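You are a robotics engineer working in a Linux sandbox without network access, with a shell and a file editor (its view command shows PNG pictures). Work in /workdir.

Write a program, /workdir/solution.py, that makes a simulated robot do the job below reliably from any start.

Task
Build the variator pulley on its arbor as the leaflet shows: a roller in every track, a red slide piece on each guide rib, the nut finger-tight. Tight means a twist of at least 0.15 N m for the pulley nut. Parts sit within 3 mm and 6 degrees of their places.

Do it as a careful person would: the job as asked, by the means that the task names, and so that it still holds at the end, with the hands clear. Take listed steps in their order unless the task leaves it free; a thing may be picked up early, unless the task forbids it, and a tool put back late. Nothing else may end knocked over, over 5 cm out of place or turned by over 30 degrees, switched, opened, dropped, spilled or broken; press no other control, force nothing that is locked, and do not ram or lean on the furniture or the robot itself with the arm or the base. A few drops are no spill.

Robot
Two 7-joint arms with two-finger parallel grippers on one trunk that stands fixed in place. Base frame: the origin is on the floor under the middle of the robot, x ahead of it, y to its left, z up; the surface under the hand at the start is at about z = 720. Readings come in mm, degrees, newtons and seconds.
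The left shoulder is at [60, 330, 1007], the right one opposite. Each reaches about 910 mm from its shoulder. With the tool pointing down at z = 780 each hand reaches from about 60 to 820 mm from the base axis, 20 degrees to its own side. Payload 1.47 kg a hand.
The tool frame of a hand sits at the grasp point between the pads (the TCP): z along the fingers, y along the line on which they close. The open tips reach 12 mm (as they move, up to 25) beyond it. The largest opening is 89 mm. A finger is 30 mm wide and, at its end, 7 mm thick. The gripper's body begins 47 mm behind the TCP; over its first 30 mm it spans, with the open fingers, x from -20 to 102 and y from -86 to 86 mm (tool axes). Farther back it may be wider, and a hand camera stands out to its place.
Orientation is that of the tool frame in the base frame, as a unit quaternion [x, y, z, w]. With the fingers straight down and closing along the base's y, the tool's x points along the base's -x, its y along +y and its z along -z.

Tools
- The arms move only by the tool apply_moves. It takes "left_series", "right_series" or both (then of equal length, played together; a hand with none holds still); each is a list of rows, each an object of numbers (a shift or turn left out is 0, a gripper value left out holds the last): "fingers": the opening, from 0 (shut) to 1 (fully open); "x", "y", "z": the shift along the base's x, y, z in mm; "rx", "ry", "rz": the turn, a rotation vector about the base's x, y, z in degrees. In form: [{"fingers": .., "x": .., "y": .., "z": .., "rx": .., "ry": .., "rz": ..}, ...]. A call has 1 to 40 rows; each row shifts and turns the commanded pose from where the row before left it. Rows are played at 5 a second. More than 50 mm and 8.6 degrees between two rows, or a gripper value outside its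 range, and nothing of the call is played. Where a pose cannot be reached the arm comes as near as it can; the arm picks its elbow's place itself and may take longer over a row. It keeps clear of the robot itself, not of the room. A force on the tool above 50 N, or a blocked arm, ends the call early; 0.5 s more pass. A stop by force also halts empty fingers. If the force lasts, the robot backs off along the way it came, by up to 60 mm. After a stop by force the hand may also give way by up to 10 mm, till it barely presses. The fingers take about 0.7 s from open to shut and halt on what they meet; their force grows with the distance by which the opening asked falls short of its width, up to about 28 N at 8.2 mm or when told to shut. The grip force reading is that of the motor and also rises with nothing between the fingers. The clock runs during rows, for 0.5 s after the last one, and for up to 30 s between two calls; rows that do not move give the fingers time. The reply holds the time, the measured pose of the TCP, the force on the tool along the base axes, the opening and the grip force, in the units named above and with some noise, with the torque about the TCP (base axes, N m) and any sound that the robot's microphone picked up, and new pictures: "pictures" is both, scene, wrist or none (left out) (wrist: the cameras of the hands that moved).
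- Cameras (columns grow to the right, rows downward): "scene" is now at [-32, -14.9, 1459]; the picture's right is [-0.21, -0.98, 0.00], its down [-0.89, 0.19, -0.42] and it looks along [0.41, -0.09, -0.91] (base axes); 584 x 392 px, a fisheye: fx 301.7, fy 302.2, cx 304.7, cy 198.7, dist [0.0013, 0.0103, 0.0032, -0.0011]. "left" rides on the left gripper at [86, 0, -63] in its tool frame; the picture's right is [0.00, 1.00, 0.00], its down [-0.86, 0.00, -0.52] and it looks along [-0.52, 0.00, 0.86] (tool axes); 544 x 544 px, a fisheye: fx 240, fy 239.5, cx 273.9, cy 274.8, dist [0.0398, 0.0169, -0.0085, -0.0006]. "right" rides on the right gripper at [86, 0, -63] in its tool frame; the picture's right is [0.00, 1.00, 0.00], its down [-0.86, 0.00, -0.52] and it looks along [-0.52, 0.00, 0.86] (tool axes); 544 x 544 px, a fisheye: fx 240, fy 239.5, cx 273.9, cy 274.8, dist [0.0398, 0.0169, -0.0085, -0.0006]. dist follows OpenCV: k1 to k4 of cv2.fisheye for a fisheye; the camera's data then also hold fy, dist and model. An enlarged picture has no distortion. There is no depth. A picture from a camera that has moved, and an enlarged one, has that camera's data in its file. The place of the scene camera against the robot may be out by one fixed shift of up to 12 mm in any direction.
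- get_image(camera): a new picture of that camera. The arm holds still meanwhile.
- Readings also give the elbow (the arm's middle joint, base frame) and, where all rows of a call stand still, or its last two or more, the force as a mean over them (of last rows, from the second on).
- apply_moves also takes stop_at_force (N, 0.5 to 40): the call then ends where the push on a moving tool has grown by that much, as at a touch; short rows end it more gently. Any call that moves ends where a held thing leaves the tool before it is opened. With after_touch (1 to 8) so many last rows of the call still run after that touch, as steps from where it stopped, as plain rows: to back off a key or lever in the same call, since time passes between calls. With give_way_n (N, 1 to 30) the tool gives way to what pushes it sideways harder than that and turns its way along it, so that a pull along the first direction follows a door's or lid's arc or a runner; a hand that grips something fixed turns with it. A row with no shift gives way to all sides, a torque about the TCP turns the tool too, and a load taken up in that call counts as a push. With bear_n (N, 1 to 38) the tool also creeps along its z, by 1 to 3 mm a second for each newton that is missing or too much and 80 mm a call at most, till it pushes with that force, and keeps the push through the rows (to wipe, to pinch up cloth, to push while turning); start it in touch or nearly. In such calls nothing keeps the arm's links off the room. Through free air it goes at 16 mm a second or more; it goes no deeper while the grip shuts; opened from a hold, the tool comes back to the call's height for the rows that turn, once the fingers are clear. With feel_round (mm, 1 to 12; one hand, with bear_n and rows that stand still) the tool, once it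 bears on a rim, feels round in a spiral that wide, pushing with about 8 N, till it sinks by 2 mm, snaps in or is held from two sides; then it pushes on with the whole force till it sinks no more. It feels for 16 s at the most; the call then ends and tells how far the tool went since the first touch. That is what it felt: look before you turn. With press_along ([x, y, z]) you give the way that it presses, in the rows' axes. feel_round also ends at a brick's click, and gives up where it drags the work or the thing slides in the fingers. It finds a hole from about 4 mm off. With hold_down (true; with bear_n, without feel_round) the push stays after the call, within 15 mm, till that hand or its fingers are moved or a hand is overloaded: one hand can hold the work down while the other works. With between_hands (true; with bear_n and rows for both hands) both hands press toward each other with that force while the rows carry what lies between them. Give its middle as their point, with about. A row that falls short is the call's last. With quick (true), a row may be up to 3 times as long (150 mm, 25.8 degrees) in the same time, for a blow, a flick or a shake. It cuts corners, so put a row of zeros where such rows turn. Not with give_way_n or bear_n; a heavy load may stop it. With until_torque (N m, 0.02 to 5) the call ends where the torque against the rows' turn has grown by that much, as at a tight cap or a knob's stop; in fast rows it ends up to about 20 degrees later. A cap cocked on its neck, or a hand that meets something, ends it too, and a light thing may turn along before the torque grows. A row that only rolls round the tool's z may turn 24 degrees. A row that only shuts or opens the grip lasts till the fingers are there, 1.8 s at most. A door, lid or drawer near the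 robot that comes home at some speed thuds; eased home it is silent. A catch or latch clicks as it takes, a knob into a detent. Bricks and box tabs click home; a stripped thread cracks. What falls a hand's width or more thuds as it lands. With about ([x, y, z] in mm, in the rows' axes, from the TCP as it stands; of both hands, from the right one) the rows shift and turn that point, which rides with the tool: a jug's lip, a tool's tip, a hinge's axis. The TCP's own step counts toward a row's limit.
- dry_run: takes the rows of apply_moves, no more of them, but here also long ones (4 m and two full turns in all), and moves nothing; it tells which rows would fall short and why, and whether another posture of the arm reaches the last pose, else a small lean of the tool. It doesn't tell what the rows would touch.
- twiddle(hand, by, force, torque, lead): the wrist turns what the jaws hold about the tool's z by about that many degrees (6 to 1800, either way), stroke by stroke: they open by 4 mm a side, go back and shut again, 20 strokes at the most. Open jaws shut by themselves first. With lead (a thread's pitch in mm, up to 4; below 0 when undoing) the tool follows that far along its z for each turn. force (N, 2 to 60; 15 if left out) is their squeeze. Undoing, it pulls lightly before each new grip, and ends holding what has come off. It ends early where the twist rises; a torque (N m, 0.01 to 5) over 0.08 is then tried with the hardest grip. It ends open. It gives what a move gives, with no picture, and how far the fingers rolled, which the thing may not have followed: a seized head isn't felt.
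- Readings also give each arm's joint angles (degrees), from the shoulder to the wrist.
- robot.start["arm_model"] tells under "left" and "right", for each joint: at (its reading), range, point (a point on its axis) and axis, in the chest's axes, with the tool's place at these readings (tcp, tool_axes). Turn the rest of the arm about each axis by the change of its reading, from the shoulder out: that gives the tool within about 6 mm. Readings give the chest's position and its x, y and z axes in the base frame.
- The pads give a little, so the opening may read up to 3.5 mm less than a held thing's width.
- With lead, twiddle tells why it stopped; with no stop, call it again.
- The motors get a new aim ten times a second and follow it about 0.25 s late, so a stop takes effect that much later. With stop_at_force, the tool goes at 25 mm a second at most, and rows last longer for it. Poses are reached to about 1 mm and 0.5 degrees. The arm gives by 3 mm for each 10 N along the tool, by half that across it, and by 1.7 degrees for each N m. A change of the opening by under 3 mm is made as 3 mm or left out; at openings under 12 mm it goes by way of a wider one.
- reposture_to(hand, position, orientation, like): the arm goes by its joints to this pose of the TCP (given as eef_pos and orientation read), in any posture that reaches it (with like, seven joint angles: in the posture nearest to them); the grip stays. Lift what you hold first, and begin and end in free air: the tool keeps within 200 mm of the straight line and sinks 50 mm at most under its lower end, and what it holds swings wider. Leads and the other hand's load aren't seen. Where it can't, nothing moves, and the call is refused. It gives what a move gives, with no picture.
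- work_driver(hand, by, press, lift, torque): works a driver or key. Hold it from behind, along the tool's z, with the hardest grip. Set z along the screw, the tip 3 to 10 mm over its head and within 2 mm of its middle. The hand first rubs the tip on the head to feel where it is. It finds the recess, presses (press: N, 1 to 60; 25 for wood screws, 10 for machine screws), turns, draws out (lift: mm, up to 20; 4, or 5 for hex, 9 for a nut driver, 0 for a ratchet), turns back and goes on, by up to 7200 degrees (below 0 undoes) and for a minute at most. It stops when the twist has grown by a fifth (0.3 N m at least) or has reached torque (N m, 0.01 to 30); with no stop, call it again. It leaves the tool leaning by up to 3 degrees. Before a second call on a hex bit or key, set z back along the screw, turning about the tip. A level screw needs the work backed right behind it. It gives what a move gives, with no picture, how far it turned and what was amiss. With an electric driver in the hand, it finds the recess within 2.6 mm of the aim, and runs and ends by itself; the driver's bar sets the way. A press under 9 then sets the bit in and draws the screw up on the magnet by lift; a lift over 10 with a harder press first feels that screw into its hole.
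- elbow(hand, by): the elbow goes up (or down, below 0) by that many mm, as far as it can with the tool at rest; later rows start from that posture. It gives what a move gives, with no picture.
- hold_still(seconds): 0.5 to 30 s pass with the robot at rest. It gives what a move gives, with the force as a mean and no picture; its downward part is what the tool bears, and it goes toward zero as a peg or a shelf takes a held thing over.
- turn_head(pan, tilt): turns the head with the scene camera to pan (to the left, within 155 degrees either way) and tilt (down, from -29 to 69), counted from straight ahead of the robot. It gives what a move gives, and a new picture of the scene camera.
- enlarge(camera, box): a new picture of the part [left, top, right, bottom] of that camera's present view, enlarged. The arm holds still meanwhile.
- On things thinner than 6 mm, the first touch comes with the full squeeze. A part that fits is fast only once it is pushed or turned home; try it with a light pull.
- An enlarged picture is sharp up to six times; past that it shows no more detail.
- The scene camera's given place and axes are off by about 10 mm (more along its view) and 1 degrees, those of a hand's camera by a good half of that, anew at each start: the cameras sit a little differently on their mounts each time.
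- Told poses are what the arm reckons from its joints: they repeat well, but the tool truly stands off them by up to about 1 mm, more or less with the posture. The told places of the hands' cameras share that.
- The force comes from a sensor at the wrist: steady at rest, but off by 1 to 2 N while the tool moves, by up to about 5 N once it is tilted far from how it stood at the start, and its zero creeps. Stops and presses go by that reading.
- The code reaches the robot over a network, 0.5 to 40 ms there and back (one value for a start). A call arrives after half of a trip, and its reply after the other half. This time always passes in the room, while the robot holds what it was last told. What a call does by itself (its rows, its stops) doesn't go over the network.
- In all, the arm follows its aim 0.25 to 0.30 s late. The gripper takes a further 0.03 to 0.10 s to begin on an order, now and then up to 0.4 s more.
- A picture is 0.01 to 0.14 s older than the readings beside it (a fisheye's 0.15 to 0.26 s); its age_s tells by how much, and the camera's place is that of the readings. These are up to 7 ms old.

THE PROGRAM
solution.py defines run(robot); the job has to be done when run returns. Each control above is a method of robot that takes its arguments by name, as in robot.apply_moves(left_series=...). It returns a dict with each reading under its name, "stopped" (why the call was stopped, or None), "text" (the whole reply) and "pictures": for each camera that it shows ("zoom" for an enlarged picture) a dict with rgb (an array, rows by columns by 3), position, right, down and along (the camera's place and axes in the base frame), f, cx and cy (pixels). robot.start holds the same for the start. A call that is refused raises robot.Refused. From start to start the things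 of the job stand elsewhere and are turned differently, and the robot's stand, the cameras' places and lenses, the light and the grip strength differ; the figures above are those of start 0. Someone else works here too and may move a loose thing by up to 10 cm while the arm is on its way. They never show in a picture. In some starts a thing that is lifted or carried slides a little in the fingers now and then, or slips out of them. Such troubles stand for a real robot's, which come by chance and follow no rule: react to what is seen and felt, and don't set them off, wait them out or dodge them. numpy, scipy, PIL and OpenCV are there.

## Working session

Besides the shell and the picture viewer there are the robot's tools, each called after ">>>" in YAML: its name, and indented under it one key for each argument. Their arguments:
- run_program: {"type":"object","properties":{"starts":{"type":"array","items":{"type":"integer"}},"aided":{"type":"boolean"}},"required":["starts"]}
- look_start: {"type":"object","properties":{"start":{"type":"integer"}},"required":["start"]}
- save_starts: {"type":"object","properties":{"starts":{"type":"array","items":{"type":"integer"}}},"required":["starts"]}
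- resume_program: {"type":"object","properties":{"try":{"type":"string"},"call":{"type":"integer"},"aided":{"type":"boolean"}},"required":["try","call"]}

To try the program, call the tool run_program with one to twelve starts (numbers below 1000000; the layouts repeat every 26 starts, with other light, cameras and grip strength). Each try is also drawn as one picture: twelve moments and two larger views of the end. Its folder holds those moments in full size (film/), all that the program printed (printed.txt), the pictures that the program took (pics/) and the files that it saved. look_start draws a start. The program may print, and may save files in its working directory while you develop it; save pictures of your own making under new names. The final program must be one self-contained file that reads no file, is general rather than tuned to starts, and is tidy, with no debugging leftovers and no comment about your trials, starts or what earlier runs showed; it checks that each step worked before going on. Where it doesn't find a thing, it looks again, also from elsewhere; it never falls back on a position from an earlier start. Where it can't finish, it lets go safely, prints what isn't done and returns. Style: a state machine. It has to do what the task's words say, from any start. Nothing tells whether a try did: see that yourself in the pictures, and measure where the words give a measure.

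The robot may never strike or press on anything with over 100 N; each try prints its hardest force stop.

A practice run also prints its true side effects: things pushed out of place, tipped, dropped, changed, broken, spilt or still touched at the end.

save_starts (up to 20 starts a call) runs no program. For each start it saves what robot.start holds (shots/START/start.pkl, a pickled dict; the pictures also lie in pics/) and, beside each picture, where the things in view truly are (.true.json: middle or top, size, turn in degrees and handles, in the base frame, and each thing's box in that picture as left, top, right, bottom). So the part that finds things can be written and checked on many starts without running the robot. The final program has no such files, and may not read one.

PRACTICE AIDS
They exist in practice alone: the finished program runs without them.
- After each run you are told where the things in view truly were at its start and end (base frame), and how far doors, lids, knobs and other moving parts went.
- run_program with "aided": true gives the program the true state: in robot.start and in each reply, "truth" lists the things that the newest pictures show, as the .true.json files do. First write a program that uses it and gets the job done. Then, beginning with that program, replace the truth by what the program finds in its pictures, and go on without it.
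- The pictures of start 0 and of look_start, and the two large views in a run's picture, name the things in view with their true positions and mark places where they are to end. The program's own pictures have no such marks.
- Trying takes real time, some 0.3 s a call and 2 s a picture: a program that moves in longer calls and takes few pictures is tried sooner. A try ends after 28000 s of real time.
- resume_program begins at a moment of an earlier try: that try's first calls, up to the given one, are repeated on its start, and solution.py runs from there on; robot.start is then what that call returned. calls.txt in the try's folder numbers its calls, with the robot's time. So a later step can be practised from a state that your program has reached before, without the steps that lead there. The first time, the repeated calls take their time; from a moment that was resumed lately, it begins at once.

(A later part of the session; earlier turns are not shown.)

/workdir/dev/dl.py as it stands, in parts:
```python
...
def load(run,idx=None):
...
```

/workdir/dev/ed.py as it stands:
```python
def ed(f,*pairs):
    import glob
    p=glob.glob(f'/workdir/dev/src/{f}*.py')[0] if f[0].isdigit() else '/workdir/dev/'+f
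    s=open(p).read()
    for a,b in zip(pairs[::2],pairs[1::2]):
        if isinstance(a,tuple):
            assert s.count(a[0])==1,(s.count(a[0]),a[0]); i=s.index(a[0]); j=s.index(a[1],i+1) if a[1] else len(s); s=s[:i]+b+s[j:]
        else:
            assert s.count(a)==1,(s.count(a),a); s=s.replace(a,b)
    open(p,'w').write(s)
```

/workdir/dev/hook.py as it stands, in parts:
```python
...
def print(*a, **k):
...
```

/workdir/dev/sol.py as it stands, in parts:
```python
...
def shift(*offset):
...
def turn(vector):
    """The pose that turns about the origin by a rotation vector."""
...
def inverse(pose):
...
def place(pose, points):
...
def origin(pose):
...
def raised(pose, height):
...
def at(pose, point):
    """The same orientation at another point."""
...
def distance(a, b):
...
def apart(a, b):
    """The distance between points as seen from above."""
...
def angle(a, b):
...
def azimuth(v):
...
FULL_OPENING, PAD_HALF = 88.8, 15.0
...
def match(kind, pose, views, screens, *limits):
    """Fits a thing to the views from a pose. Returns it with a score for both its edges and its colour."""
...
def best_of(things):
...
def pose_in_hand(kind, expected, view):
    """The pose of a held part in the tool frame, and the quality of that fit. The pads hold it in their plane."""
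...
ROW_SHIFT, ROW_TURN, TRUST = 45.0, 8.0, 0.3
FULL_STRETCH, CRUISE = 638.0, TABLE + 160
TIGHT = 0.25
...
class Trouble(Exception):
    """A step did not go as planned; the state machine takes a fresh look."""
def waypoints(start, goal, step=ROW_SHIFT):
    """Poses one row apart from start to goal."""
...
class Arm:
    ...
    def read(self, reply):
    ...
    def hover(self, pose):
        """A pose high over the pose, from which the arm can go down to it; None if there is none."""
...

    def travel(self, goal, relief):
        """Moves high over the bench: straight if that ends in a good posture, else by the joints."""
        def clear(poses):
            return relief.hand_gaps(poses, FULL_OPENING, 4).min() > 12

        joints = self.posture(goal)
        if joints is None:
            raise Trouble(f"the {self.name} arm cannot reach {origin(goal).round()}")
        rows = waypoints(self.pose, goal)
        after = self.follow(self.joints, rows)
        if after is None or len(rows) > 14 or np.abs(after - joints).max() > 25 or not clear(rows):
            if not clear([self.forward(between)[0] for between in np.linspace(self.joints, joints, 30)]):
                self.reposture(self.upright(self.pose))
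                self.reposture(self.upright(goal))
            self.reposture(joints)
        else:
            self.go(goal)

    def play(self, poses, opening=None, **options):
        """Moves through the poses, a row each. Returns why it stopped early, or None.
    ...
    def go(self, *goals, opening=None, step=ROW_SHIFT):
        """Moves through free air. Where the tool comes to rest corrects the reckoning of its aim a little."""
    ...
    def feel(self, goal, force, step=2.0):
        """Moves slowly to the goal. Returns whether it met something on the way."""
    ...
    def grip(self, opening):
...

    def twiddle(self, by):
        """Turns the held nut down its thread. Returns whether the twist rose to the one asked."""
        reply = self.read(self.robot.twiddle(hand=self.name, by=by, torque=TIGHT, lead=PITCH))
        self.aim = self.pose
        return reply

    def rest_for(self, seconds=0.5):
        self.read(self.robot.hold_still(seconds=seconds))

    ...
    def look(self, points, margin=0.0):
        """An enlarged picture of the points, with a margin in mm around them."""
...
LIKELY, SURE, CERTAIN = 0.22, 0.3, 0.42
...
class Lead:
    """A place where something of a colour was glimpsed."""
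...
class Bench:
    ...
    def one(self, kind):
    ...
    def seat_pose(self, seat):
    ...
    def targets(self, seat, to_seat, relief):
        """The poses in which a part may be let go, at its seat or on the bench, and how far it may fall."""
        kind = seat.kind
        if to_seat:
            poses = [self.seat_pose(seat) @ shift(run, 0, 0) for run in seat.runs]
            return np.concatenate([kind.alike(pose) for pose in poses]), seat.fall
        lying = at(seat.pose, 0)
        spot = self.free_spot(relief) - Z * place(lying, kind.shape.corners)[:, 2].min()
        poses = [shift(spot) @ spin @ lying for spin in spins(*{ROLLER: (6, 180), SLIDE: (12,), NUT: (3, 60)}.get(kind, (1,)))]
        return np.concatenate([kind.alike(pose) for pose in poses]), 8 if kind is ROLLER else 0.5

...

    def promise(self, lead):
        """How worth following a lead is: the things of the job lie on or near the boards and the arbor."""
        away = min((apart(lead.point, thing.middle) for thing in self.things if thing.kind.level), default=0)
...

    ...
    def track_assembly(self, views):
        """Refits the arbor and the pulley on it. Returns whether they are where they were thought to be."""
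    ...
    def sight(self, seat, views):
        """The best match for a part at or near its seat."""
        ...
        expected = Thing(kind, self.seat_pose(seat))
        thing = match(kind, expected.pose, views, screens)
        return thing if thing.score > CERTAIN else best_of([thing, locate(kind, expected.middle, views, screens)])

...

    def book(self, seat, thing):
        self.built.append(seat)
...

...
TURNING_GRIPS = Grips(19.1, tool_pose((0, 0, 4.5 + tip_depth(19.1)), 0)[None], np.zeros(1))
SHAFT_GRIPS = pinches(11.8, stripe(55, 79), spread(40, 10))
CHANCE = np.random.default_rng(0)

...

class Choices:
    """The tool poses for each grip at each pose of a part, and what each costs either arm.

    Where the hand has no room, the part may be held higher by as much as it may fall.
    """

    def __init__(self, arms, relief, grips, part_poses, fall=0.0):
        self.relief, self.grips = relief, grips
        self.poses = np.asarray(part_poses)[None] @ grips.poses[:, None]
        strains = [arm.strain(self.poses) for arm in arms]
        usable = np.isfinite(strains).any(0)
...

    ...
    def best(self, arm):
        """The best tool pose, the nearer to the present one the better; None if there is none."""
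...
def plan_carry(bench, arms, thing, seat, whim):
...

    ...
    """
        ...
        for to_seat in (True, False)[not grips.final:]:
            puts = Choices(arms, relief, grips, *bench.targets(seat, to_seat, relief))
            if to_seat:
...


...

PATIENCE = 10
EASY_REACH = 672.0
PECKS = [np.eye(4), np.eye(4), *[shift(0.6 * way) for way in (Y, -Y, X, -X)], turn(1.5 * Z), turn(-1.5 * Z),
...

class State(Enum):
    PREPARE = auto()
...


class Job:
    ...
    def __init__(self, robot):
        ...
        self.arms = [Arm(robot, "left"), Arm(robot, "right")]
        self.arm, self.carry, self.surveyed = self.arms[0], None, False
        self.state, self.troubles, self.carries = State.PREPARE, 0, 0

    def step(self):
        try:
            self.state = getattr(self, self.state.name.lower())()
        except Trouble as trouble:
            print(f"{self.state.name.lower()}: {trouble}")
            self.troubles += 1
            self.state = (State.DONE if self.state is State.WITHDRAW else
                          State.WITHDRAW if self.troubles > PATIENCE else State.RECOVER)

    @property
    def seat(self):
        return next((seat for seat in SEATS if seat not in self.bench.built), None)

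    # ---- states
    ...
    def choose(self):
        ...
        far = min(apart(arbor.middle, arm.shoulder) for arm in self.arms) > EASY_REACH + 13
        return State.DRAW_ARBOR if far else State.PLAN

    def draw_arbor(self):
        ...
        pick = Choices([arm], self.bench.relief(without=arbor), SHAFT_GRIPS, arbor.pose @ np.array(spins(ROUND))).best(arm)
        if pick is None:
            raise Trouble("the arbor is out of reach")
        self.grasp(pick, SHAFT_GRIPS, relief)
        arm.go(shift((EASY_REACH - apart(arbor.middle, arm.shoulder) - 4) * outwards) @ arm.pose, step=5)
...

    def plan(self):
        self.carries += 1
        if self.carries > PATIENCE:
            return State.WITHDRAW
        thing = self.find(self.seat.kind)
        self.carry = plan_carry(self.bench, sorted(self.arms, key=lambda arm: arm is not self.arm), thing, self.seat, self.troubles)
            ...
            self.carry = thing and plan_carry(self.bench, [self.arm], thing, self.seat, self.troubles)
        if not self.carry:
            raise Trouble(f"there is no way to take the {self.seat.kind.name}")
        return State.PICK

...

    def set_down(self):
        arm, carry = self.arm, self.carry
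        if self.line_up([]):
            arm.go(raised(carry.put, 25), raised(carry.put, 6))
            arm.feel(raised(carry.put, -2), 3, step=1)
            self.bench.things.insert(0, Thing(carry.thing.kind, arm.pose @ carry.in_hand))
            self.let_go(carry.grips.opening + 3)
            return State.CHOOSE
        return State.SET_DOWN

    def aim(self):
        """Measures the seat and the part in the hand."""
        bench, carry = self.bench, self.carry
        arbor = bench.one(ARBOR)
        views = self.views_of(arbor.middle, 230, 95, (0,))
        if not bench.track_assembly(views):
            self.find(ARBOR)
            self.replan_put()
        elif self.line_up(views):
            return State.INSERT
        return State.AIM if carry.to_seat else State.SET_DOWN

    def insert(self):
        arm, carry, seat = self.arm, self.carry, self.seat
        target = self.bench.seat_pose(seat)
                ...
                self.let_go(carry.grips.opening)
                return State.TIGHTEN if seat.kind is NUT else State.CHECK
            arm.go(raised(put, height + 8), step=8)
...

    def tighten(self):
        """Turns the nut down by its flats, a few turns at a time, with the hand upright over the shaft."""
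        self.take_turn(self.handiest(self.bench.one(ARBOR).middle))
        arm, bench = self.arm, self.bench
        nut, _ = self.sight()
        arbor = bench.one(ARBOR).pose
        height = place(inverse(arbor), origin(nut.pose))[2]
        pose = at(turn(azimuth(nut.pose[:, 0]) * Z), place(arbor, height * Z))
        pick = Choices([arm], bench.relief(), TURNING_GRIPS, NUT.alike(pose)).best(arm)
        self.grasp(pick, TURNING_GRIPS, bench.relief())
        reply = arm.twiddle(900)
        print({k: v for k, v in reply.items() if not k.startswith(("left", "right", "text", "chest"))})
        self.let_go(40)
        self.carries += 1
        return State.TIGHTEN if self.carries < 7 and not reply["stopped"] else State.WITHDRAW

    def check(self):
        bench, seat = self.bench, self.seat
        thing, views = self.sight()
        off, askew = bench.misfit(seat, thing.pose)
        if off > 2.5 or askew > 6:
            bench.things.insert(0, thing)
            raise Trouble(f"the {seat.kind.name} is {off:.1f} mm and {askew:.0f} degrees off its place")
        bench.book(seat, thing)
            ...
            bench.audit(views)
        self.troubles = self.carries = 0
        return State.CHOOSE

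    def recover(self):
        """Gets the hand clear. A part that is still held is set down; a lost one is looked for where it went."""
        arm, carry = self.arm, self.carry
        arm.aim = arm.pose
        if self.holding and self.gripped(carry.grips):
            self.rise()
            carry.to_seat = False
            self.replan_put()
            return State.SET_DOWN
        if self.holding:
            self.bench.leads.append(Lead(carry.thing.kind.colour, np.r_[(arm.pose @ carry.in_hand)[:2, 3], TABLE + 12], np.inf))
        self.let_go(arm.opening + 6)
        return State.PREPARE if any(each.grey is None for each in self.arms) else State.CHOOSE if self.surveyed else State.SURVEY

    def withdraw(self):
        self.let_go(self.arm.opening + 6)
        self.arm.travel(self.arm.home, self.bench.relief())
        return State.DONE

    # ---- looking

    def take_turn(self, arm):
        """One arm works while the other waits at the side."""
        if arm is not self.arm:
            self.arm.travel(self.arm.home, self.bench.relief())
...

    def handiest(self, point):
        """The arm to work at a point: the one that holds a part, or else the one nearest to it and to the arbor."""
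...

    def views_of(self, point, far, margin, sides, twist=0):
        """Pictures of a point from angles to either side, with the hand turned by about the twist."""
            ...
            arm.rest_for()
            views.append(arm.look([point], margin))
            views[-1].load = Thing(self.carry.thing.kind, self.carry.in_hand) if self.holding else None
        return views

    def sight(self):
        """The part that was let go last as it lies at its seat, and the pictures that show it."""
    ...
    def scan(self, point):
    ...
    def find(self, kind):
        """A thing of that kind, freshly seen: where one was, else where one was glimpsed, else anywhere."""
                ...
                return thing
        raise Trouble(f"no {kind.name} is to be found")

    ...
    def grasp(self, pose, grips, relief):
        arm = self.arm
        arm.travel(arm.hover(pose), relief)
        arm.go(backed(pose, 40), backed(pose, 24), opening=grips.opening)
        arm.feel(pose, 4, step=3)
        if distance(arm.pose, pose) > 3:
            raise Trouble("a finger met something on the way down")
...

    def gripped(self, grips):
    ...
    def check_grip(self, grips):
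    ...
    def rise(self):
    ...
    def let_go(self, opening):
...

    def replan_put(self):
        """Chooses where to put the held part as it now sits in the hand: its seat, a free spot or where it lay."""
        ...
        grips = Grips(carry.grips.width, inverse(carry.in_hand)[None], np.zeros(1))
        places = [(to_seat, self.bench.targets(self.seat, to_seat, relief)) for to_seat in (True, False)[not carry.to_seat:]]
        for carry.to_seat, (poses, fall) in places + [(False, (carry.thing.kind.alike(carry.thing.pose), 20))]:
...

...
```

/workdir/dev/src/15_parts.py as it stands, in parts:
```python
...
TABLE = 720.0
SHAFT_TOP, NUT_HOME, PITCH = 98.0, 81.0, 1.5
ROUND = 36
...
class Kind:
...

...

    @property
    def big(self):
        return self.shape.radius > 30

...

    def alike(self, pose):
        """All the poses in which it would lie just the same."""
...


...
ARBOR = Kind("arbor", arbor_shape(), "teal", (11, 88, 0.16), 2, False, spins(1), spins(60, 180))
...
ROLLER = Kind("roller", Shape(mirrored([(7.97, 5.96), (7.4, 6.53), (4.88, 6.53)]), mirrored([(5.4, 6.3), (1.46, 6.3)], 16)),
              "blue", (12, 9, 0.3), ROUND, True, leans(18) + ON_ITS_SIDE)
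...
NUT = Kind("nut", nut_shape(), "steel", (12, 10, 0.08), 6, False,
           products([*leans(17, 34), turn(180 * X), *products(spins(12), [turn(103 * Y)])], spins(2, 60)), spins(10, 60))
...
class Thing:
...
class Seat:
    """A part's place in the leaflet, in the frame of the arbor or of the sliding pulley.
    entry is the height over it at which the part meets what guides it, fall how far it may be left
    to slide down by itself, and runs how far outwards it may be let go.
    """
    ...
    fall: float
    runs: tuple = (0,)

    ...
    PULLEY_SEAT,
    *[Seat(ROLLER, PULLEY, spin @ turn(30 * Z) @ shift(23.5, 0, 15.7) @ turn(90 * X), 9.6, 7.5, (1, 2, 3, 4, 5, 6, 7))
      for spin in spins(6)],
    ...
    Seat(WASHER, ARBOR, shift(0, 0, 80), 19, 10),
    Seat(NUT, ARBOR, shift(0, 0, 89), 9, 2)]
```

```bash
cd /workdir; grep -E "sight nut|^== TIGHT" runs/024_start22/log.txt | cut -c1-150; grep -B2 -A1 twiddle runs/024_start22/moves.txt | awk '{print $1}' | grep -E '^[0-9]' | while read n; do dev/mv 024_start22 $n $n J| cut -c1-300; done
```

```text
== TIGHTEN nut 14 call 832 clock 1220.5 real 274
   sight nut [658.7 134.6 808.4] tilt 0.3 yaw -79.3 d[0.06 -0.07 -0.56] r[-0.2 -0.1 -0.1] score 0.69
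== TIGHTEN nut 14 call 847 clock 1290.5 real 399
   sight nut [658.5 135.3 804.9] tilt 0.5 yaw -79.1 d[-0.26 -0.06 -3.82] r[-0.3 0.1 -0.3] score 0.71
   sight nut [658.5 135.1 805.3] tilt 0.6 yaw -78.8 d[-0.22 0.00 -3.78] r[-0.3 0.3 0.1] score 0.65
== TIGHTEN nut 14 call 868 clock 1366.6 real 533
   sight nut [658.9 135.0 802.5] tilt 0.5 yaw -79.1 d[0.19 0.02 -6.81] r[0.2 -0.4 -0.3] score 0.58
   sight nut [658.6 135.1 802.3] tilt 0.5 yaw -78.6 d[0.04 -0.14 -6.91] r[-0.5 0.1 0.3] score 0.56
842 1236.9 left {saf=4,rows=9,sum=[0.2,0.1,-24.0,0.1,-0.0,0.1],f=[]} -> [658.3,134.7,837.7] [0.4,-0.3,-0.7] [0.05,0.08,0.03] 24.4 0.0 [2.9,40.2,20.2,83.9,-14.8,58.5,127.1]
843 1237.9 left {rows=1,sum=[0.0,0.0,0.0,0.0,0.0,0.0],f=[0.0]} -> [658.8,134.6,838.3] [0.5,0.8,-0.6] [0.03,0.03,0.01] 18.8 27.8 [3.3,40.3,19.9,83.6,-15.2,58.9,127.4]
844 1287.7 twiddle left {hand=left,by=900,torque=0.25,lead=1.5} -> [658.6,135.0,834.9] [0.0,-0.8,-0.8] [0.13,0.03,0.03] 29.0 0.1 [0.0,40.9,24.1,84.5,-18.4,58.0,-50.7] fingers rolled=900.0 | strokes=6
845 1288.6 left {rows=1,sum=[0.0,0.0,0.0,0.0,0.0,0.0],f=[40.0]} -> [658.6,135.0,834.9] [0.0,-0.8,-0.7] [0.12,0.04,0.03] 40.3 0.1 [0.0,40.9,24.1,84.5,-18.4,58.0,-50.7]
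863 1311.7 left {saf=4,rows=9,sum=[-0.2,0.0,-24.0,0.1,-0.0,-0.0],f=[]} -> [659.3,134.8,834.9] [-0.2,-0.5,-0.4] [0.09,0.01,0.02] 23.8 0.0 [29.8,39.8,-15.8,83.9,12.1,57.8,52.2]
864 1312.7 left {rows=1,sum=[0.0,0.0,0.0,0.0,0.0,0.0],f=[0.0]} -> [659.1,135.2,835.0] [-0.5,-0.6,-0.6] [0.16,0.08,0.02] 18.8 27.8 [29.9,39.9,-15.9,83.8,11.9,58.0,52.4]
865 1363.0 twiddle left {hand=left,by=900,torque=0.25,lead=1.5} -> [658.8,135.1,831.6] [-0.3,-0.4,-1.0] [0.07,0.0,0.03] 29.0 0.1 [0.3,41.4,24.1,84.2,-19.1,58.3,-110.2] fingers rolled=900.0 | strokes=6
866 1363.9 left {rows=1,sum=[0.0,0.0,0.0,0.0,0.0,0.0],f=[40.0]} -> [658.8,135.1,831.6] [-0.2,-0.3,-0.9] [0.06,0.01,0.03] 40.3 0.1 [0.3,41.4,24.1,84.2,-19.1,58.3,-110.2]
884 1387.5 left {saf=4,rows=9,sum=[0.1,0.1,-24.1,-0.0,0.0,-0.0],f=[]} -> [658.7,135.2,831.8] [0.1,-0.4,-0.7] [0.06,0.06,0.03] 24.1 0.0 [25.5,39.3,-9.8,84.4,7.3,56.9,-64.7]
885 1388.4 left {rows=1,sum=[0.0,0.0,0.0,0.0,0.0,0.0],f=[0.0]} -> [658.7,135.3,831.7] [0.5,-0.2,-0.6] [0.05,0.05,0.03] 19.1 28.3 [25.5,39.3,-9.9,84.4,7.3,56.9,-64.7]
886 1422.4 twiddle left {hand=left,by=900,torque=0.25,lead=1.5} -> [658.9,134.8,830.4] [-0.3,-0.4,-0.5] [0.07,0.01,0.03] 29.0 0.1 [21.9,39.4,-5.1,84.0,3.8,57.1,-18.5] fingers rolled=368.0 | strokes=5 | stopped=the twist at the wrist rose to the torque asked for
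887 1423.3 left {rows=1,sum=[0.0,0.0,0.0,0.0,0.0,0.0],f=[40.0]} -> [658.9,134.8,830.5] [-0.2,-0.5,-0.6] [0.08,0.02,0.03] 40.3 0.0 [21.9,39.4,-5.1,84.0,3.8,57.1,-18.5]
```

```bash
cd /workdir/dev
python3 - <<'E'
from ed import ed
ed('15','SHAFT_TOP, NUT_HOME, PITCH = 98.0, 81.0, 1.5','SHAFT_TOP, PITCH = 98.0, 1.25','Seat(NUT, ARBOR, shift(0, 0, 89), 9, 2)','Seat(NUT, ARBOR, shift(0, 0, 81), 17, 2, (7.6 * Z,))',
'(1, 2, 3, 4, 5, 6, 7))','[run * X for run in range(1, 8)])','runs: tuple = (0,)','offsets: tuple = (0 * X,)',
'to slide down by itself, and runs how far outwards it may be let go.','to slide down by itself, and offsets where it is let go, from the seat.')
ed('35','shift(run, 0, 0) for run in seat.runs]','shift(offset) for offset in seat.offsets]',', 8 if kind is ROLLER else 0.5',', 0.5',
'''        thing = match(kind, expected.pose, views, screens)
''','''        thing = best_of(match(kind, expected.pose @ shift(share * seat.offsets[0]), views, screens) for share in (0, 1))
''','''    def book(self''','''    def upright_on_shaft(self, pose):
        """The pose set true on the shaft, at its own height and turn."""
        arbor = self.one(ARBOR).pose
        return at(turn(azimuth(pose[:, 0]) * Z), place(arbor, place(inverse(arbor), origin(pose)) * Z))

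    def book(self''')
ed('30',('    def twiddle','    def rest_for'),'''    def twiddle(self, by):
        """Turns the nut between the fingers along its thread. Returns whether the twist rose to the one asked."""
        stop = self.read(self.robot.twiddle(hand=self.name, by=by, torque=TIGHT, lead=math.copysign(PITCH, by)))["stopped"]
        self.aim = self.pose
        return "torque asked" in (stop or "")

''','def travel(self, goal, relief):','def travel(self, goal, relief, step=ROW_SHIFT):','''        else:
            self.go(goal)
''','''        else:
            self.go(goal, step=step)
''')
ed('40','''class Choices:''','''def eased(poses, middles):
    """The tool poses, those that lean far turned a little more upright about the middle of the held part."""
    pitch = np.degrees(np.arctan2(poses[..., 2, 0], -poses[..., 2, 2]))
    vectors = poses[..., :3, 1] * (-TOPPLE * np.sign(pitch) * (np.abs(pitch) > 25))[..., None]
    turns = Rotation.from_rotvec(vectors.reshape(-1, 3), degrees=True).as_matrix().reshape(*pitch.shape, 3, 3)
    poses = poses.copy()
    poses[..., :3, 3] -= middles
    poses[..., :3, :] = turns @ poses[..., :3, :]
    poses[..., :3, 3] += middles + 1.5 * Z * (np.abs(pitch) > 25)[..., None]
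    return poses


class Choices:''','''    Where the hand has no room, the part may be held higher by as much as it may fall.
''','''    Where the hand has no room, the part may be held higher by as much as it may fall. On the bench
    it may be set down on its edge, since it rights itself.
''','part_poses, fall=0.0):','part_poses, fall=0.0, on_edge=False):','''        strains = [arm''','''        if on_edge:
            self.poses = eased(self.poses, origin(part_poses))
        strains = [arm''','CHANCE = np','TOPPLE = 17.0\nCHANCE = np',
'*bench.targets(seat, to_seat, relief))','*bench.targets(seat, to_seat, relief), not (to_seat or thing.kind.big))')
ed('50',('    def tighten','    def check(self)'),'''    def tighten(self):
        """Turns the nut down by its flats. After a failure it is first turned back to find the thread's start."""
        self.take_turn(self.handiest(self.bench.one(ARBOR).middle))
        arm, bench, self.threaded = self.arm, self.bench, False
        nut, _ = self.sight()
        pose, relief = bench.upright_on_shaft(nut.pose), bench.relief()
        if distance(pose, nut.pose) > 2.5 or angle(nut.pose[:3, 2], Z) > 10:
            bench.things.insert(0, nut)
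            raise Trouble("the nut does not sit on the thread")
        self.threaded = True
        self.grasp(Choices([arm], relief, TURNING_GRIPS, NUT.alike(pose)).best(arm), TURNING_GRIPS, relief)
        if self.troubles:
            arm.twiddle(-120)
        tight = arm.twiddle(1440) or arm.twiddle(1200)
        self.let_go(40)
        if not tight:
            raise Trouble("the nut has not come tight")
        return State.CHECK

''','        if off > 2.5 or askew > 6:\n            bench.things.insert(0, thing)\n','        if off > (1.5 if self.threaded else 2.5) or askew > 6:\n            bench.things[:0] = [] if self.threaded else [thing]\n',
'self.arm, self.carry, self.surveyed = self.arms[0], None, False','self.arm, self.carry = self.arms[0], None\n        self.surveyed = self.threaded = False',
'return State.DRAW_ARBOR if far else State.PLAN','return State.DRAW_ARBOR if far else State.TIGHTEN if self.threaded else State.PLAN',
'''                return State.TIGHTEN if seat.kind is NUT else State.CHECK''','''                self.threaded = seat.kind is NUT
                return State.CHOOSE if self.threaded else State.CHECK''',
'''        if pick is None:
            raise Trouble("the arbor is out of reach")
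''','','''        arm = self.arm
        arm.travel(arm.hover(pose), relief)
''','''        arm = self.arm
        if pose is None:
            raise Trouble("the hand cannot get there")
        arm.travel(arm.hover(pose), relief)
''',
('    def set_down','    def insert'),'''    def set_down(self):
        if not self.line_up([]):
            return State.SET_DOWN
        self.arm.go(raised(self.carry.put, 25), raised(self.carry.put, 7))
        self.lay_down(12)
        return State.CHOOSE

    def aim(self):
        """Measures the seat and the part in the hand. A big part hides the seat, so that is seen from the side first."""
        bench, arm, carry = self.bench, self.arm, self.carry
        middle = bench.one(ARBOR).middle
        if carry.thing.kind.big or angle(carry.put[:3, 2], -Z) > 25:
            views = self.views_of(middle, 230, 95, (0,))
        else:
            self.hover_over_put()
            views = [self.look([middle], 85)]
        if not bench.track_assembly(views):
            self.find(ARBOR)
            self.replan_put()
        elif self.line_up(views):
            return State.INSERT if carry.to_seat else State.SET_DOWN
        return State.AIM if carry.to_seat else State.SET_DOWN

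''',
('    def recover','    # ---- looking'),'''    def recover(self):
        """Gets the hand clear. A part that is still held is aimed anew or set down; a lost one is looked for."""
        arm, carry = self.arm, self.carry
        arm.aim = arm.pose
        if self.holding and not self.gripped(carry.grips):
            point = np.r_[(arm.pose @ carry.in_hand)[:2, 3], TABLE + 12]
            self.let_go(FULL_OPENING if arm.pose[2, 3] > CRUISE - 5 else carry.grips.opening)
            self.bench.leads.append(Lead(carry.thing.kind.colour, point, np.inf))
            self.scan(point)
        elif self.holding and carry.to_seat:
            carry.to_seat = self.troubles % 2 == 1
            self.rise()
            self.replan_put()
            return State.AIM if carry.to_seat else State.SET_DOWN
        else:
            self.lay_down(arm.pose[2, 3] - TABLE)
        return State.PREPARE if any(each.grey is None for each in self.arms) else State.CHOOSE if self.surveyed else State.SURVEY

    def withdraw(self):
        self.lay_down(self.arm.pose[2, 3] - TABLE)
        self.arm.travel(self.arm.home, self.bench.relief())
        return State.DONE

''','''            views.append(arm.look([point], margin))
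            views[-1].load = Thing(self.carry.thing.kind, self.carry.in_hand) if self.holding else None
''','''            views.append(self.look([point], margin))
''','''    def views_of''','''    def look(self, points, margin):
        view = self.arm.look(points, margin)
        view.load = Thing(self.carry.thing.kind, self.carry.in_hand) if self.holding else None
        return view

    def views_of''','''    def replan_put''','''    def lay_down(self, depth):
        """Lowers a held part until it touches, by that depth at most, and lets go."""
        arm, carry = self.arm, self.carry
        if self.holding and self.gripped(carry.grips):
            arm.feel(raised(arm.aim, -depth), 2, step=1 if depth < 20 else 4)
            self.bench.things.insert(0, Thing(carry.thing.kind, arm.pose @ carry.in_hand))
        self.let_go(arm.opening + 7)

    def replan_put''',
('        places = [(to_seat',None),'''        kind = carry.thing.kind
        places = [(to_seat, self.bench.targets(self.seat, to_seat, relief)) for to_seat in (True, False)[not carry.to_seat:]]
        for carry.to_seat, (poses, fall) in places + [(False, (kind.alike(carry.thing.pose), 20))]:
            on_bench = not carry.to_seat
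            put = Choices([arm], relief, grips, poses, fall + 3 * on_bench, on_bench and not kind.big).best(arm)
            if put is not None:
                carry.put = put
                return
        raise Trouble(f"there is no way to put the {kind.name} down")

    def hover_over_put(self):
        arm = self.arm
        high = arm.hover(self.carry.put)
        if distance(arm.pose, high) > 2 or len(waypoints(arm.pose, high)) > 1:
            arm.travel(high, self.bench.relief(), step=25)
            arm.rest_for()
        self.check_grip(self.carry.grips)

    def line_up(self, views):
        """Hovers over the place for the held part and measures its grip. Returns whether it can go down from there."""
        arm, carry, kind = self.arm, self.carry, self.carry.thing.kind
        self.hover_over_put()
        points = [place(arm.pose @ carry.in_hand, kind.shape.middle)]
        if carry.to_seat:
            points.append(origin(self.bench.seat_pose(self.seat)) + self.seat.entry * Z)
        view = arm.look(points, kind.shape.radius + 6)
        view.load = Thing(kind, *pose_in_hand(kind, carry.in_hand, view))
        if view.load.score > LIKELY:
            carry.in_hand = view.load.pose
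        elif carry.to_seat:
            raise Trouble(f"the {kind.name} is not to be made out between the fingers")
        if carry.to_seat:
            self.bench.track_assembly([*views, view])
        self.replan_put()
        return len(waypoints(arm.pose, at(carry.put, origin(arm.pose)))) < 3 and apart(origin(arm.pose), origin(carry.put)) < 45
''',
('    def step','    @property\n    def seat'),'''    def step(self):
        state = self.state
        try:
            self.state = getattr(self, state.name.lower())()
        except Trouble as trouble:
            print(f"{state.name.lower()}: {trouble}")
            self.troubles += 4 if isinstance(trouble, Missing) else 1
            self.state = State.DONE if state is State.WITHDRAW else State.RECOVER
        self.steps += 1
        if self.state is not State.DONE and (self.troubles > PATIENCE or self.steps > MOST_STEPS):
            self.state = State.WITHDRAW

''','self.state, self.troubles, self.carries = State.PREPARE, 0, 0','self.state, self.troubles, self.steps = State.PREPARE, 0, 0','self.troubles = self.carries = 0','self.troubles = 0',
'''        self.carries += 1
        if self.carries > PATIENCE:
            return State.WITHDRAW
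''','','PATIENCE = 10\n','PATIENCE, MOST_STEPS = 10, 300\n','raise Trouble(f"no {kind.name} is to be found")','raise Missing(f"no {kind.name} is to be found")',
'class State(Enum):','''class Missing(Trouble):
    """The whole bench was searched in vain."""


class State(Enum):''',
'''        if not self.carry:
            raise''','''        if not self.carry:
            self.bench.shelve(thing)
            raise''')
ed('35','''    def promise''','''    def shelve(self, thing):
        """Turns a known thing back into a weak lead, so that others of its kind come first."""
        if thing in self.things:
            self.things.remove(thing)
            self.leads.append(Lead(thing.kind.colour, thing.middle, 1.0))

    def promise''')
E
cd ..; dev/mk -e 'STOP=lambda j: j.troubles>3 or j.steps>150'
```

```text
(no output)
```

>>> run_program:
  starts: [0,2,5,11,12,18,22,24]

```text
start 0: the program ran to its end; ended at 1028 s after 635 calls; force stops 0; side effects: none; picture: runs/025_start0/film.png
truly, at the start (base frame, mm): pulley arbor middle [721.0, -94.0, 769.0], turned 95.0 degrees; pulley washer middle [784.0, -261.0, 737.0], turned -102.0 degrees; pulley washer middle [773.0, -315.0, 737.0], turned -102.0 degrees; steel sleeve middle [639.0, -229.0, 745.0], turned 80.0 degrees; sliding pulley middle [663.0, 201.0, 746.0], turned -115.0 degrees; roller weight middle [597.0, -271.0, 738.0], turned 170.0 degrees; roller weight middle [540.0, -379.0, 728.0], turned -126.0 degrees; roller weight middle [602.0, -302.0, 736.0], turned -102.0 degrees; roller weight middle [687.0, -353.0, 736.0], turned 104.0 degrees; roller weight middle [558.0, -274.0, 736.0], turned -108.0 degrees; roller weight middle [680.0, -271.0, 736.0], turned 159.0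 degrees; slide piece middle [768.0, -201.0, 725.0], turned 79.0 degrees; slide piece middle [730.0, -336.0, 736.0], turned 113.0 degrees; slide piece middle [739.0, -373.0, 736.0], turned 65.0 degrees; ramp plate middle [814.0, 148.0, 741.0], turned -80.0 degrees; pulley nut middle [788.0, -398.0, 732.0], turned 69.0 degrees
truly, at the end (base frame, mm): pulley arbor middle [692.0, -101.0, 769.0], turned 92.0 degrees; pulley washer middle [692.0, -101.0, 800.0], turned -57.0 degrees; steel sleeve middle [693.0, -101.0, 778.0], turned -118.0 degrees; sliding pulley middle [692.0, -101.0, 778.0], turned 90.0 degrees; roller weight middle [713.0, -113.0, 779.0], turned -120.0 degrees; roller weight middle [672.0, -89.0, 779.0], turned -120.0 degrees; roller weight middle [713.0, -89.0, 779.0], turned -63.0 degrees; roller weight middle [672.0, -112.0, 779.0], turned 120.0 degrees; roller weight middle [692.0, -77.0, 779.0], turned 0.0 degrees; roller weight middle [693.0, -124.0, 779.0], turned 180.0 degrees; slide piece middle [652.0, -101.0, 789.0], turned 179.0 degrees; slide piece middle [713.0, -66.0, 789.0], turned 59.0 degrees; slide piece middle [713.0, -136.0, 789.0], turned -62.0 degrees; ramp plate middle [693.0, -101.0, 793.0], turned -150.0 degrees; pulley nut middle [692.0, -101.0, 807.0], turned 168.0 degrees; plaster flake middle [569.0, 498.0, 721.0], turned -51.0 degrees
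built 15

start 2: the program ran to its end; ended at 758 s after 519 calls; force stops 0; side effects: none; picture: runs/025_start2/film.png
truly, at the start (base frame, mm): pulley arbor middle [675.0, -136.0, 769.0], turned -14.0 degrees; pulley washer middle [783.0, -295.0, 737.0], turned -101.0 degrees; pulley washer middle [773.0, -349.0, 737.0], turned -101.0 degrees; steel sleeve middle [584.0, -252.0, 745.0], turned -165.0 degrees; sliding pulley middle [715.0, 130.0, 751.0], turned 58.0 degrees; roller weight middle [747.0, -419.0, 736.0], turned 6.0 degrees; roller weight middle [558.0, -214.0, 728.0], turned -71.0 degrees; roller weight middle [714.0, -317.0, 736.0], turned 36.0 degrees; roller weight middle [632.0, -427.0, 728.0], turned 157.0 degrees; roller weight middle [672.0, -248.0, 736.0], turned 159.0 degrees; roller weight middle [524.0, -281.0, 728.0], turned -64.0 degrees; slide piece middle [526.0, -333.0, 728.0], turned -62.0 degrees; slide piece middle [712.0, -256.0, 736.0], turned -91.0 degrees; slide piece middle [608.0, -309.0, 733.0], turned 84.0 degrees; ramp plate middle [836.0, 43.0, 741.0], turned -105.0 degrees; pulley nut middle [720.0, -385.0, 734.0], turned -101.0 degrees
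truly, at the end (base frame, mm): pulley arbor middle [675.0, -136.0, 769.0], turned -14.0 degrees; pulley washer middle [674.0, -136.0, 762.0], turned 89.0 degrees; steel sleeve middle [675.0, -137.0, 778.0], turned -103.0 degrees; sliding pulley middle [675.0, -137.0, 778.0], turned 104.0 degrees; roller weight middle [652.0, -131.0, 779.0], turned -106.0 degrees; roller weight middle [668.0, -115.0, 779.0], turned -166.0 degrees; roller weight middle [680.0, -160.0, 779.0], turned -166.0 degrees; roller weight middle [697.0, -144.0, 779.0], turned 74.0 degrees; roller weight middle [658.0, -153.0, 779.0], turned 135.0 degrees; roller weight middle [691.0, -120.0, 779.0], turned -46.0 degrees; slide piece middle [703.0, -166.0, 789.0], turned -44.0 degrees; slide piece middle [685.0, -99.0, 789.0], turned 74.0 degrees; slide piece middle [636.0, -148.0, 789.0], turned -165.0 degrees; ramp plate middle [836.0, 43.0, 741.0], turned -105.0 degrees; pulley nut middle [720.0, -385.0, 734.0], turned -101.0 degrees; pulley board middle [774.0, 60.0, 728.0], turned -105.0 degrees
pick: the fingers stand 2.0 mm apart instead of 31.15
plan: there is no way to take the ramp plate
plan: there is no way to take the ramp plate
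plan: there is no way to take the ramp plate
plan: there is no way to take the ramp plate
built 12

start 5: the program ran to its end; ended at 238 s after 134 calls; force stops 0; side effects: va sleeve is still touched; picture: runs/025_start5/film.png
truly, at the start (base frame, mm): pulley arbor middle [684.0, -135.0, 769.0], turned -153.0 degrees; pulley washer middle [760.0, -316.0, 737.0], turned -102.0 degrees; pulley washer middle [748.0, -369.0, 737.0], turned -102.0 degrees; steel sleeve middle [489.0, -379.0, 730.0], turned -103.0 degrees; sliding pulley middle [616.0, 135.0, 739.0], turned -118.0 degrees; roller weight middle [800.0, -307.0, 728.0], turned -35.0 degrees; roller weight middle [568.0, -221.0, 728.0], turned -116.0 degrees; roller weight middle [590.0, -444.0, 728.0], turned 170.0 degrees; roller weight middle [545.0, -432.0, 726.0], turned 99.0 degrees; roller weight middle [742.0, -430.0, 736.0], turned -3.0 degrees; roller weight middle [671.0, -405.0, 736.0], turned 122.0 degrees; slide piece middle [689.0, -344.0, 736.0], turned -137.0 degrees; slide piece middle [536.0, -353.0, 737.0], turned -58.0 degrees; ramp plate middle [808.0, 65.0, 741.0], turned -107.0 degrees; pulley nut middle [646.0, -448.0, 731.0], turned -81.0 degrees; oil filler plug middle [748.0, -715.0, 1005.0], turned -102.0 degrees
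truly, at the end (base frame, mm): pulley arbor middle [684.0, -135.0, 769.0], turned -153.0 degrees; pulley washer middle [683.0, -135.0, 762.0], turned 107.0 degrees; pulley washer middle [748.0, -369.0, 737.0], turned -102.0 degrees; steel sleeve middle [488.0, -379.0, 859.0], turned -101.0 degrees; sliding pulley middle [616.0, 135.0, 739.0], turned -118.0 degrees; roller weight middle [800.0, -307.0, 728.0], turned -35.0 degrees; roller weight middle [568.0, -221.0, 728.0], turned -116.0 degrees; roller weight middle [590.0, -444.0, 728.0], turned 170.0 degrees; roller weight middle [545.0, -432.0, 726.0], turned 99.0 degrees; roller weight middle [742.0, -430.0, 736.0], turned -3.0 degrees; roller weight middle [671.0, -405.0, 736.0], turned 122.0 degrees; slide piece middle [689.0, -344.0, 736.0], turned -137.0 degrees; slide piece middle [536.0, -353.0, 737.0], turned -58.0 degrees; slide piece middle [790.0, -350.0, 728.0], turned -158.0 degrees; ramp plate middle [808.0, 65.0, 741.0], turned -107.0 degrees; pulley nut middle [646.0, -448.0, 731.0], turned -81.0 degrees
aim: the right arm could not change its posture: it found no way there; nothing moved
aim: the right arm could not change its posture: it found no way there; nothing moved
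set_down: the right arm could not change its posture: it found no way there; nothing moved
aim: the right arm could not change its posture: it found no way there; nothing moved
built 1

start 11: the program ran to its end; ended at 1056 s after 665 calls; force stops 0; side effects: none; picture: runs/025_start11/film.png
truly, at the start (base frame, mm): pulley arbor middle [635.0, 166.0, 769.0], turned 68.0 degrees; pulley washer middle [701.0, 13.0, 737.0], turned -91.0 degrees; pulley washer middle [700.0, -42.0, 737.0], turned -91.0 degrees; steel sleeve middle [645.0, -52.0, 743.0], turned -97.0 degrees; sliding pulley middle [596.0, 339.0, 751.0], turned 136.0 degrees; roller weight middle [532.0, 39.0, 736.0], turned -52.0 degrees; roller weight middle [580.0, -117.0, 736.0], turned -132.0 degrees; roller weight middle [697.0, -98.0, 736.0], turned -125.0 degrees; roller weight middle [663.0, 45.0, 736.0], turned -55.0 degrees; roller weight middle [601.0, 13.0, 736.0], turned 144.0 degrees; roller weight middle [450.0, -116.0, 726.0], turned -40.0 degrees; slide piece middle [666.0, 0.0, 736.0], turned 3.0 degrees; slide piece middle [631.0, -84.0, 736.0], turned 122.0 degrees; ramp plate middle [709.0, 426.0, 741.0], turned -64.0 degrees; pulley nut middle [512.0, -114.0, 736.0], turned -73.0 degrees; oil filler plug middle [765.0, -382.0, 1005.0], turned -91.0 degrees
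truly, at the end (base frame, mm): pulley arbor middle [635.0, 166.0, 769.0], turned 68.0 degrees; pulley washer middle [635.0, 165.0, 800.0], turned -156.0 degrees; steel sleeve middle [635.0, 165.0, 778.0], turned -120.0 degrees; sliding pulley middle [635.0, 165.0, 778.0], turned -53.0 degrees; roller weight middle [658.0, 168.0, 779.0], turned -83.0 degrees; roller weight middle [611.0, 163.0, 779.0], turned -83.0 degrees; roller weight middle [625.0, 144.0, 779.0], turned -23.0 degrees; roller weight middle [649.0, 146.0, 779.0], turned -143.0 degrees; roller weight middle [644.0, 187.0, 779.0], turned -23.0 degrees; roller weight middle [621.0, 184.0, 779.0], turned 37.0 degrees; slide piece middle [640.0, 126.0, 789.0], turned -83.0 degrees; slide piece middle [598.0, 181.0, 789.0], turned 157.0 degrees; ramp plate middle [635.0, 165.0, 793.0], turned -173.0 degrees; pulley nut middle [409.0, -80.0, 731.0], turned -170.0 degrees; roller board middle [600.0, -40.0, 730.0], turned -91.0 degrees; cover bolt middle [752.0, -445.0, 915.0], turned 71.0 degrees
pick: the left arm stopped: stopped in row 3 (left hand): the held thing left the tool; the commanded pose is now the measured one
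aim: the left arm could not change its posture: stopped (left hand): the held thing left the tool; the commanded pose is now the measured one
pick: the fingers stand 18.8 mm apart instead of 19.1
pick: the left arm stopped: stopped in row 3 (left hand): the held thing left the tool; the commanded pose is now the measured one
plan: there is no way to take the nut
plan: there is no way to take the nut
built 14

start 12: the program ran to its end; ended at 462 s after 312 calls; force stops 0; side effects: none; picture: runs/025_start12/film.png
truly, at the start (base frame, mm): pulley arbor middle [726.0, -63.0, 769.0], turned -10.0 degrees; pulley washer middle [748.0, -216.0, 737.0], turned -95.0 degrees; pulley washer middle [743.0, -271.0, 737.0], turned -95.0 degrees; steel sleeve middle [554.0, -183.0, 745.0], turned 168.0 degrees; sliding pulley middle [625.0, 164.0, 744.0], turned 29.0 degrees; roller weight middle [756.0, -320.0, 736.0], turned 158.0 degrees; roller weight middle [633.0, -305.0, 736.0], turned -35.0 degrees; roller weight middle [689.0, -264.0, 736.0], turned -82.0 degrees; roller weight middle [679.0, -165.0, 728.0], turned 6.0 degrees; roller weight middle [552.0, -216.0, 736.0], turned -95.0 degrees; roller weight middle [571.0, -327.0, 736.0], turned 37.0 degrees; slide piece middle [505.0, -269.0, 726.0], turned -61.0 degrees; slide piece middle [638.0, -209.0, 736.0], turned 133.0 degrees; slide piece middle [604.0, -345.0, 736.0], turned 17.0 degrees; ramp plate middle [805.0, 150.0, 741.0], turned -94.0 degrees; pulley nut middle [523.0, -349.0, 731.0], turned 69.0 degrees
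truly, at the end (base frame, mm): pulley arbor middle [685.0, -78.0, 769.0], turned -16.0 degrees; pulley washer middle [684.0, -78.0, 762.0], turned -118.0 degrees; pulley washer middle [743.0, -271.0, 737.0], turned -95.0 degrees; steel sleeve middle [685.0, -77.0, 778.0], turned 84.0 degrees; sliding pulley middle [685.0, -77.0, 778.0], turned 104.0 degrees; roller weight middle [756.0, -320.0, 736.0], turned 158.0 degrees; roller weight middle [633.0, -305.0, 736.0], turned -35.0 degrees; roller weight middle [689.0, -264.0, 736.0], turned -82.0 degrees; roller weight middle [679.0, -165.0, 728.0], turned 6.0 degrees; roller weight middle [552.0, -216.0, 736.0], turned -95.0 degrees; roller weight middle [571.0, -327.0, 736.0], turned 37.0 degrees; slide piece middle [505.0, -269.0, 726.0], turned -61.0 degrees; slide piece middle [638.0, -209.0, 736.0], turned 133.0 degrees; slide piece middle [604.0, -345.0, 736.0], turned 17.0 degrees; ramp plate middle [805.0, 150.0, 741.0], turned -94.0 degrees; pulley nut middle [523.0, -349.0, 731.0], turned 69.0 degrees
check: no arbor is to be found
built 2

start 18: the program ran to its end; ended at 575 s after 394 calls; force stops 0; side effects: va roller0 is still touched; picture: runs/025_start18/film.png
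truly, at the start (base frame, mm): pulley arbor middle [758.0, -6.0, 769.0], turned -68.0 degrees; pulley washer middle [774.0, -160.0, 737.0], turned -92.0 degrees; pulley washer middle [771.0, -215.0, 737.0], turned -92.0 degrees; steel sleeve middle [770.0, -273.0, 743.0], turned -25.0 degrees; sliding pulley middle [567.0, 270.0, 740.0], turned 23.0 degrees; roller weight middle [600.0, -290.0, 736.0], turned 100.0 degrees; roller weight middle [544.0, -306.0, 728.0], turned 122.0 degrees; roller weight middle [629.0, -316.0, 726.0], turned -61.0 degrees; roller weight middle [581.0, -126.0, 737.0], turned -117.0 degrees; roller weight middle [476.0, -221.0, 728.0], turned -88.0 degrees; roller weight middle [676.0, -139.0, 736.0], turned 101.0 degrees; slide piece middle [716.0, -204.0, 736.0], turned -26.0 degrees; slide piece middle [757.0, -318.0, 726.0], turned 176.0 degrees; slide piece middle [641.0, -134.0, 738.0], turned -27.0 degrees; ramp plate middle [775.0, 224.0, 741.0], turned -80.0 degrees; pulley nut middle [578.0, -162.0, 737.0], turned -95.0 degrees
truly, at the end (base frame, mm): pulley arbor middle [663.0, -18.0, 769.0], turned -67.0 degrees; steel sleeve middle [663.0, -19.0, 778.0], turned -86.0 degrees; sliding pulley middle [664.0, -19.0, 778.0], turned 46.0 degrees; roller weight middle [655.0, 10.0, 807.0], turned -163.0 degrees; roller weight middle [544.0, -306.0, 728.0], turned 122.0 degrees; roller weight middle [629.0, -316.0, 726.0], turned -61.0 degrees; roller weight middle [680.0, -2.0, 779.0], turned -44.0 degrees; roller weight middle [476.0, -221.0, 728.0], turned -88.0 degrees; roller weight middle [657.0, 3.0, 784.0], turned 16.0 degrees; slide piece middle [716.0, -204.0, 736.0], turned -26.0 degrees; slide piece middle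 [757.0, -318.0, 726.0], turned 176.0 degrees; slide piece middle [641.0, -134.0, 738.0], turned -27.0 degrees; ramp plate middle [775.0, 224.0, 741.0], turned -80.0 degrees; pulley nut middle [578.0, -162.0, 737.0], turned -95.0 degrees; pulley board middle [712.0, 213.0, 728.0], turned -80.0 degrees; roller board middle [671.0, -211.0, 730.0], turned -92.0 degrees
draw_arbor: the fingers stand 0.0 mm apart instead of 11.8
aim: the right arm could not change its posture: stopped (right hand): the held thing left the tool; the commanded pose is now the measured one
check: the roller is 5.0 mm and 51 degrees off its place
plan: there is no way to take the roller
insert: the roller does not go in
insert: the roller does not go in
built 4

start 22: the program ran to its end; ended at 976 s after 585 calls; force stops 0; side effects: none; picture: runs/025_start22/film.png
truly, at the start (base frame, mm): pulley arbor middle [660.0, 133.0, 769.0], turned -79.0 degrees; pulley washer middle [749.0, -7.0, 737.0], turned -82.0 degrees; pulley washer middle [757.0, -62.0, 737.0], turned -82.0 degrees; steel sleeve middle [703.0, -55.0, 743.0], turned 49.0 degrees; sliding pulley middle [503.0, 301.0, 751.0], turned -29.0 degrees; roller weight middle [623.0, 5.0, 736.0], turned 97.0 degrees; roller weight middle [635.0, -107.0, 736.0], turned -72.0 degrees; roller weight middle [665.0, -95.0, 736.0], turned -149.0 degrees; roller weight middle [667.0, -19.0, 736.0], turned -140.0 degrees; roller weight middle [523.0, -114.0, 726.0], turned 32.0 degrees; roller weight middle [533.0, -58.0, 736.0], turned -173.0 degrees; slide piece middle [581.0, -188.0, 728.0], turned 3.0 degrees; slide piece middle [802.0, -153.0, 728.0], turned -18.0 degrees; slide piece middle [752.0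, -120.0, 736.0], turned -148.0 degrees; ramp plate middle [645.0, 352.0, 741.0], turned -87.0 degrees; pulley nut middle [662.0, -179.0, 726.0], turned 151.0 degrees
truly, at the end (base frame, mm): pulley arbor middle [660.0, 133.0, 769.0], turned -79.0 degrees; pulley washer middle [660.0, 133.0, 800.0], turned -11.0 degrees; pulley washer middle [661.0, 133.0, 762.0], turned -93.0 degrees; steel sleeve middle [660.0, 133.0, 778.0], turned -6.0 degrees; sliding pulley middle [660.0, 133.0, 778.0], turned 42.0 degrees; roller weight middle [665.0, 111.0, 779.0], turned -168.0 degrees; roller weight middle [656.0, 157.0, 779.0], turned -168.0 degrees; roller weight middle [677.0, 150.0, 779.0], turned 132.0 degrees; roller weight middle [638.0, 141.0, 779.0], turned -108.0 degrees; roller weight middle [682.0, 126.0, 779.0], turned -108.0 degrees; roller weight middle [643.0, 118.0, 779.0], turned -48.0 degrees; slide piece middle [699.0, 142.0, 789.0], turned 12.0 degrees; slide piece middle [634.0, 163.0, 789.0], turned 132.0 degrees; slide piece middle [648.0, 95.0, 789.0], turned -107.0 degrees; ramp plate middle [660.0, 133.0, 793.0], turned -78.0 degrees; pulley nut middle [660.0, 133.0, 808.0], turned -169.0 degrees
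pick: the left arm stopped: stopped in row 2 (left hand): the held thing left the tool; the commanded pose is now the measured one
 b, step)], opening)
                                                                                ~~~~~~~~~^^^^^^^^^^^^
  File "solution.py", line 870, in waypoints
    (spin0, lean0), (spin1, lean1) = spin_and_lean(start), spin_and_lean(goal)
                                                           ~~~~~~~~~~~~~^^^^^^
  File "solution.py", line 126, in spin_and_lean
    lean = turn_onto(-Z, pose[:3, 2])
                         ~~~~^^^^^^^
TypeError: 'NoneType' object is not subscriptable

built 14

start 24: the program ran to its end; ended at 1110 s after 643 calls; force stops 0; side effects: none; picture: runs/025_start24/film.png
truly, at the start (base frame, mm): pulley arbor middle [615.0, 209.0, 769.0], turned 116.0 degrees; pulley washer middle [755.0, 66.0, 737.0], turned -81.0 degrees; steel sleeve middle [621.0, 95.0, 730.0], turned -168.0 degrees; sliding pulley middle [479.0, 428.0, 751.0], turned 100.0 degrees; roller weight middle [680.0, -86.0, 736.0], turned 26.0 degrees; roller weight middle [552.0, -4.0, 736.0], turned -82.0 degrees; roller weight middle [715.0, 83.0, 736.0], turned 10.0 degrees; roller weight middle [472.0, -80.0, 728.0], turned -75.0 degrees; roller weight middle [667.0, -4.0, 736.0], turned 30.0 degrees; slide piece middle [706.0, 14.0, 736.0], turned -67.0 degrees; slide piece middle [582.0, -78.0, 738.0], turned -130.0 degrees; slide piece middle [514.0, 68.0, 728.0], turned -18.0 degrees; ramp plate middle [612.0, 413.0, 741.0], turned -74.0 degrees; pulley nut middle [679.0, -41.0, 734.0], turned 120.0 degrees; roller board middle [665.0, -5.0, 730.0], turned -81.0 degrees; cover bolt middle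 [882.0, -329.0, 916.0], turned 94.0 degrees
truly, at the end (base frame, mm): pulley arbor middle [615.0, 209.0, 769.0], turned 116.0 degrees; pulley washer middle [616.0, 209.0, 801.0], turned -129.0 degrees; steel sleeve middle [616.0, 210.0, 778.0], turned -14.0 degrees; sliding pulley middle [616.0, 210.0, 778.0], turned -124.0 degrees; roller weight middle [639.0, 208.0, 779.0], turned 86.0 degrees; roller weight middle [606.0, 232.0, 779.0], turned -154.0 degrees; roller weight middle [629.0, 230.0, 779.0], turned -34.0 degrees; roller weight middle [592.0, 212.0, 779.0], turned -94.0 degrees; roller weight middle [603.0, 191.0, 779.0], turned 146.0 degrees; slide piece middle [580.0, 192.0, 789.0], turned -154.0 degrees; slide piece middle [619.0, 251.0, 789.0], turned 84.0 degrees; slide piece middle [649.0, 188.0, 789.0], turned -35.0 degrees; ramp plate middle [616.0, 210.0, 793.0], turned -124.0 degrees; pulley nut middle [615.0, 209.0, 808.0], turned 28.0 degrees; pulley board middle [550.0, 395.0, 728.0], turned -74.0 degrees; plaster flake middle [300.0, 710.0, 721.0], turned -31.0 degrees
pick: a finger met something on the way down
tighten: the nut has not come tight
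built 15
```

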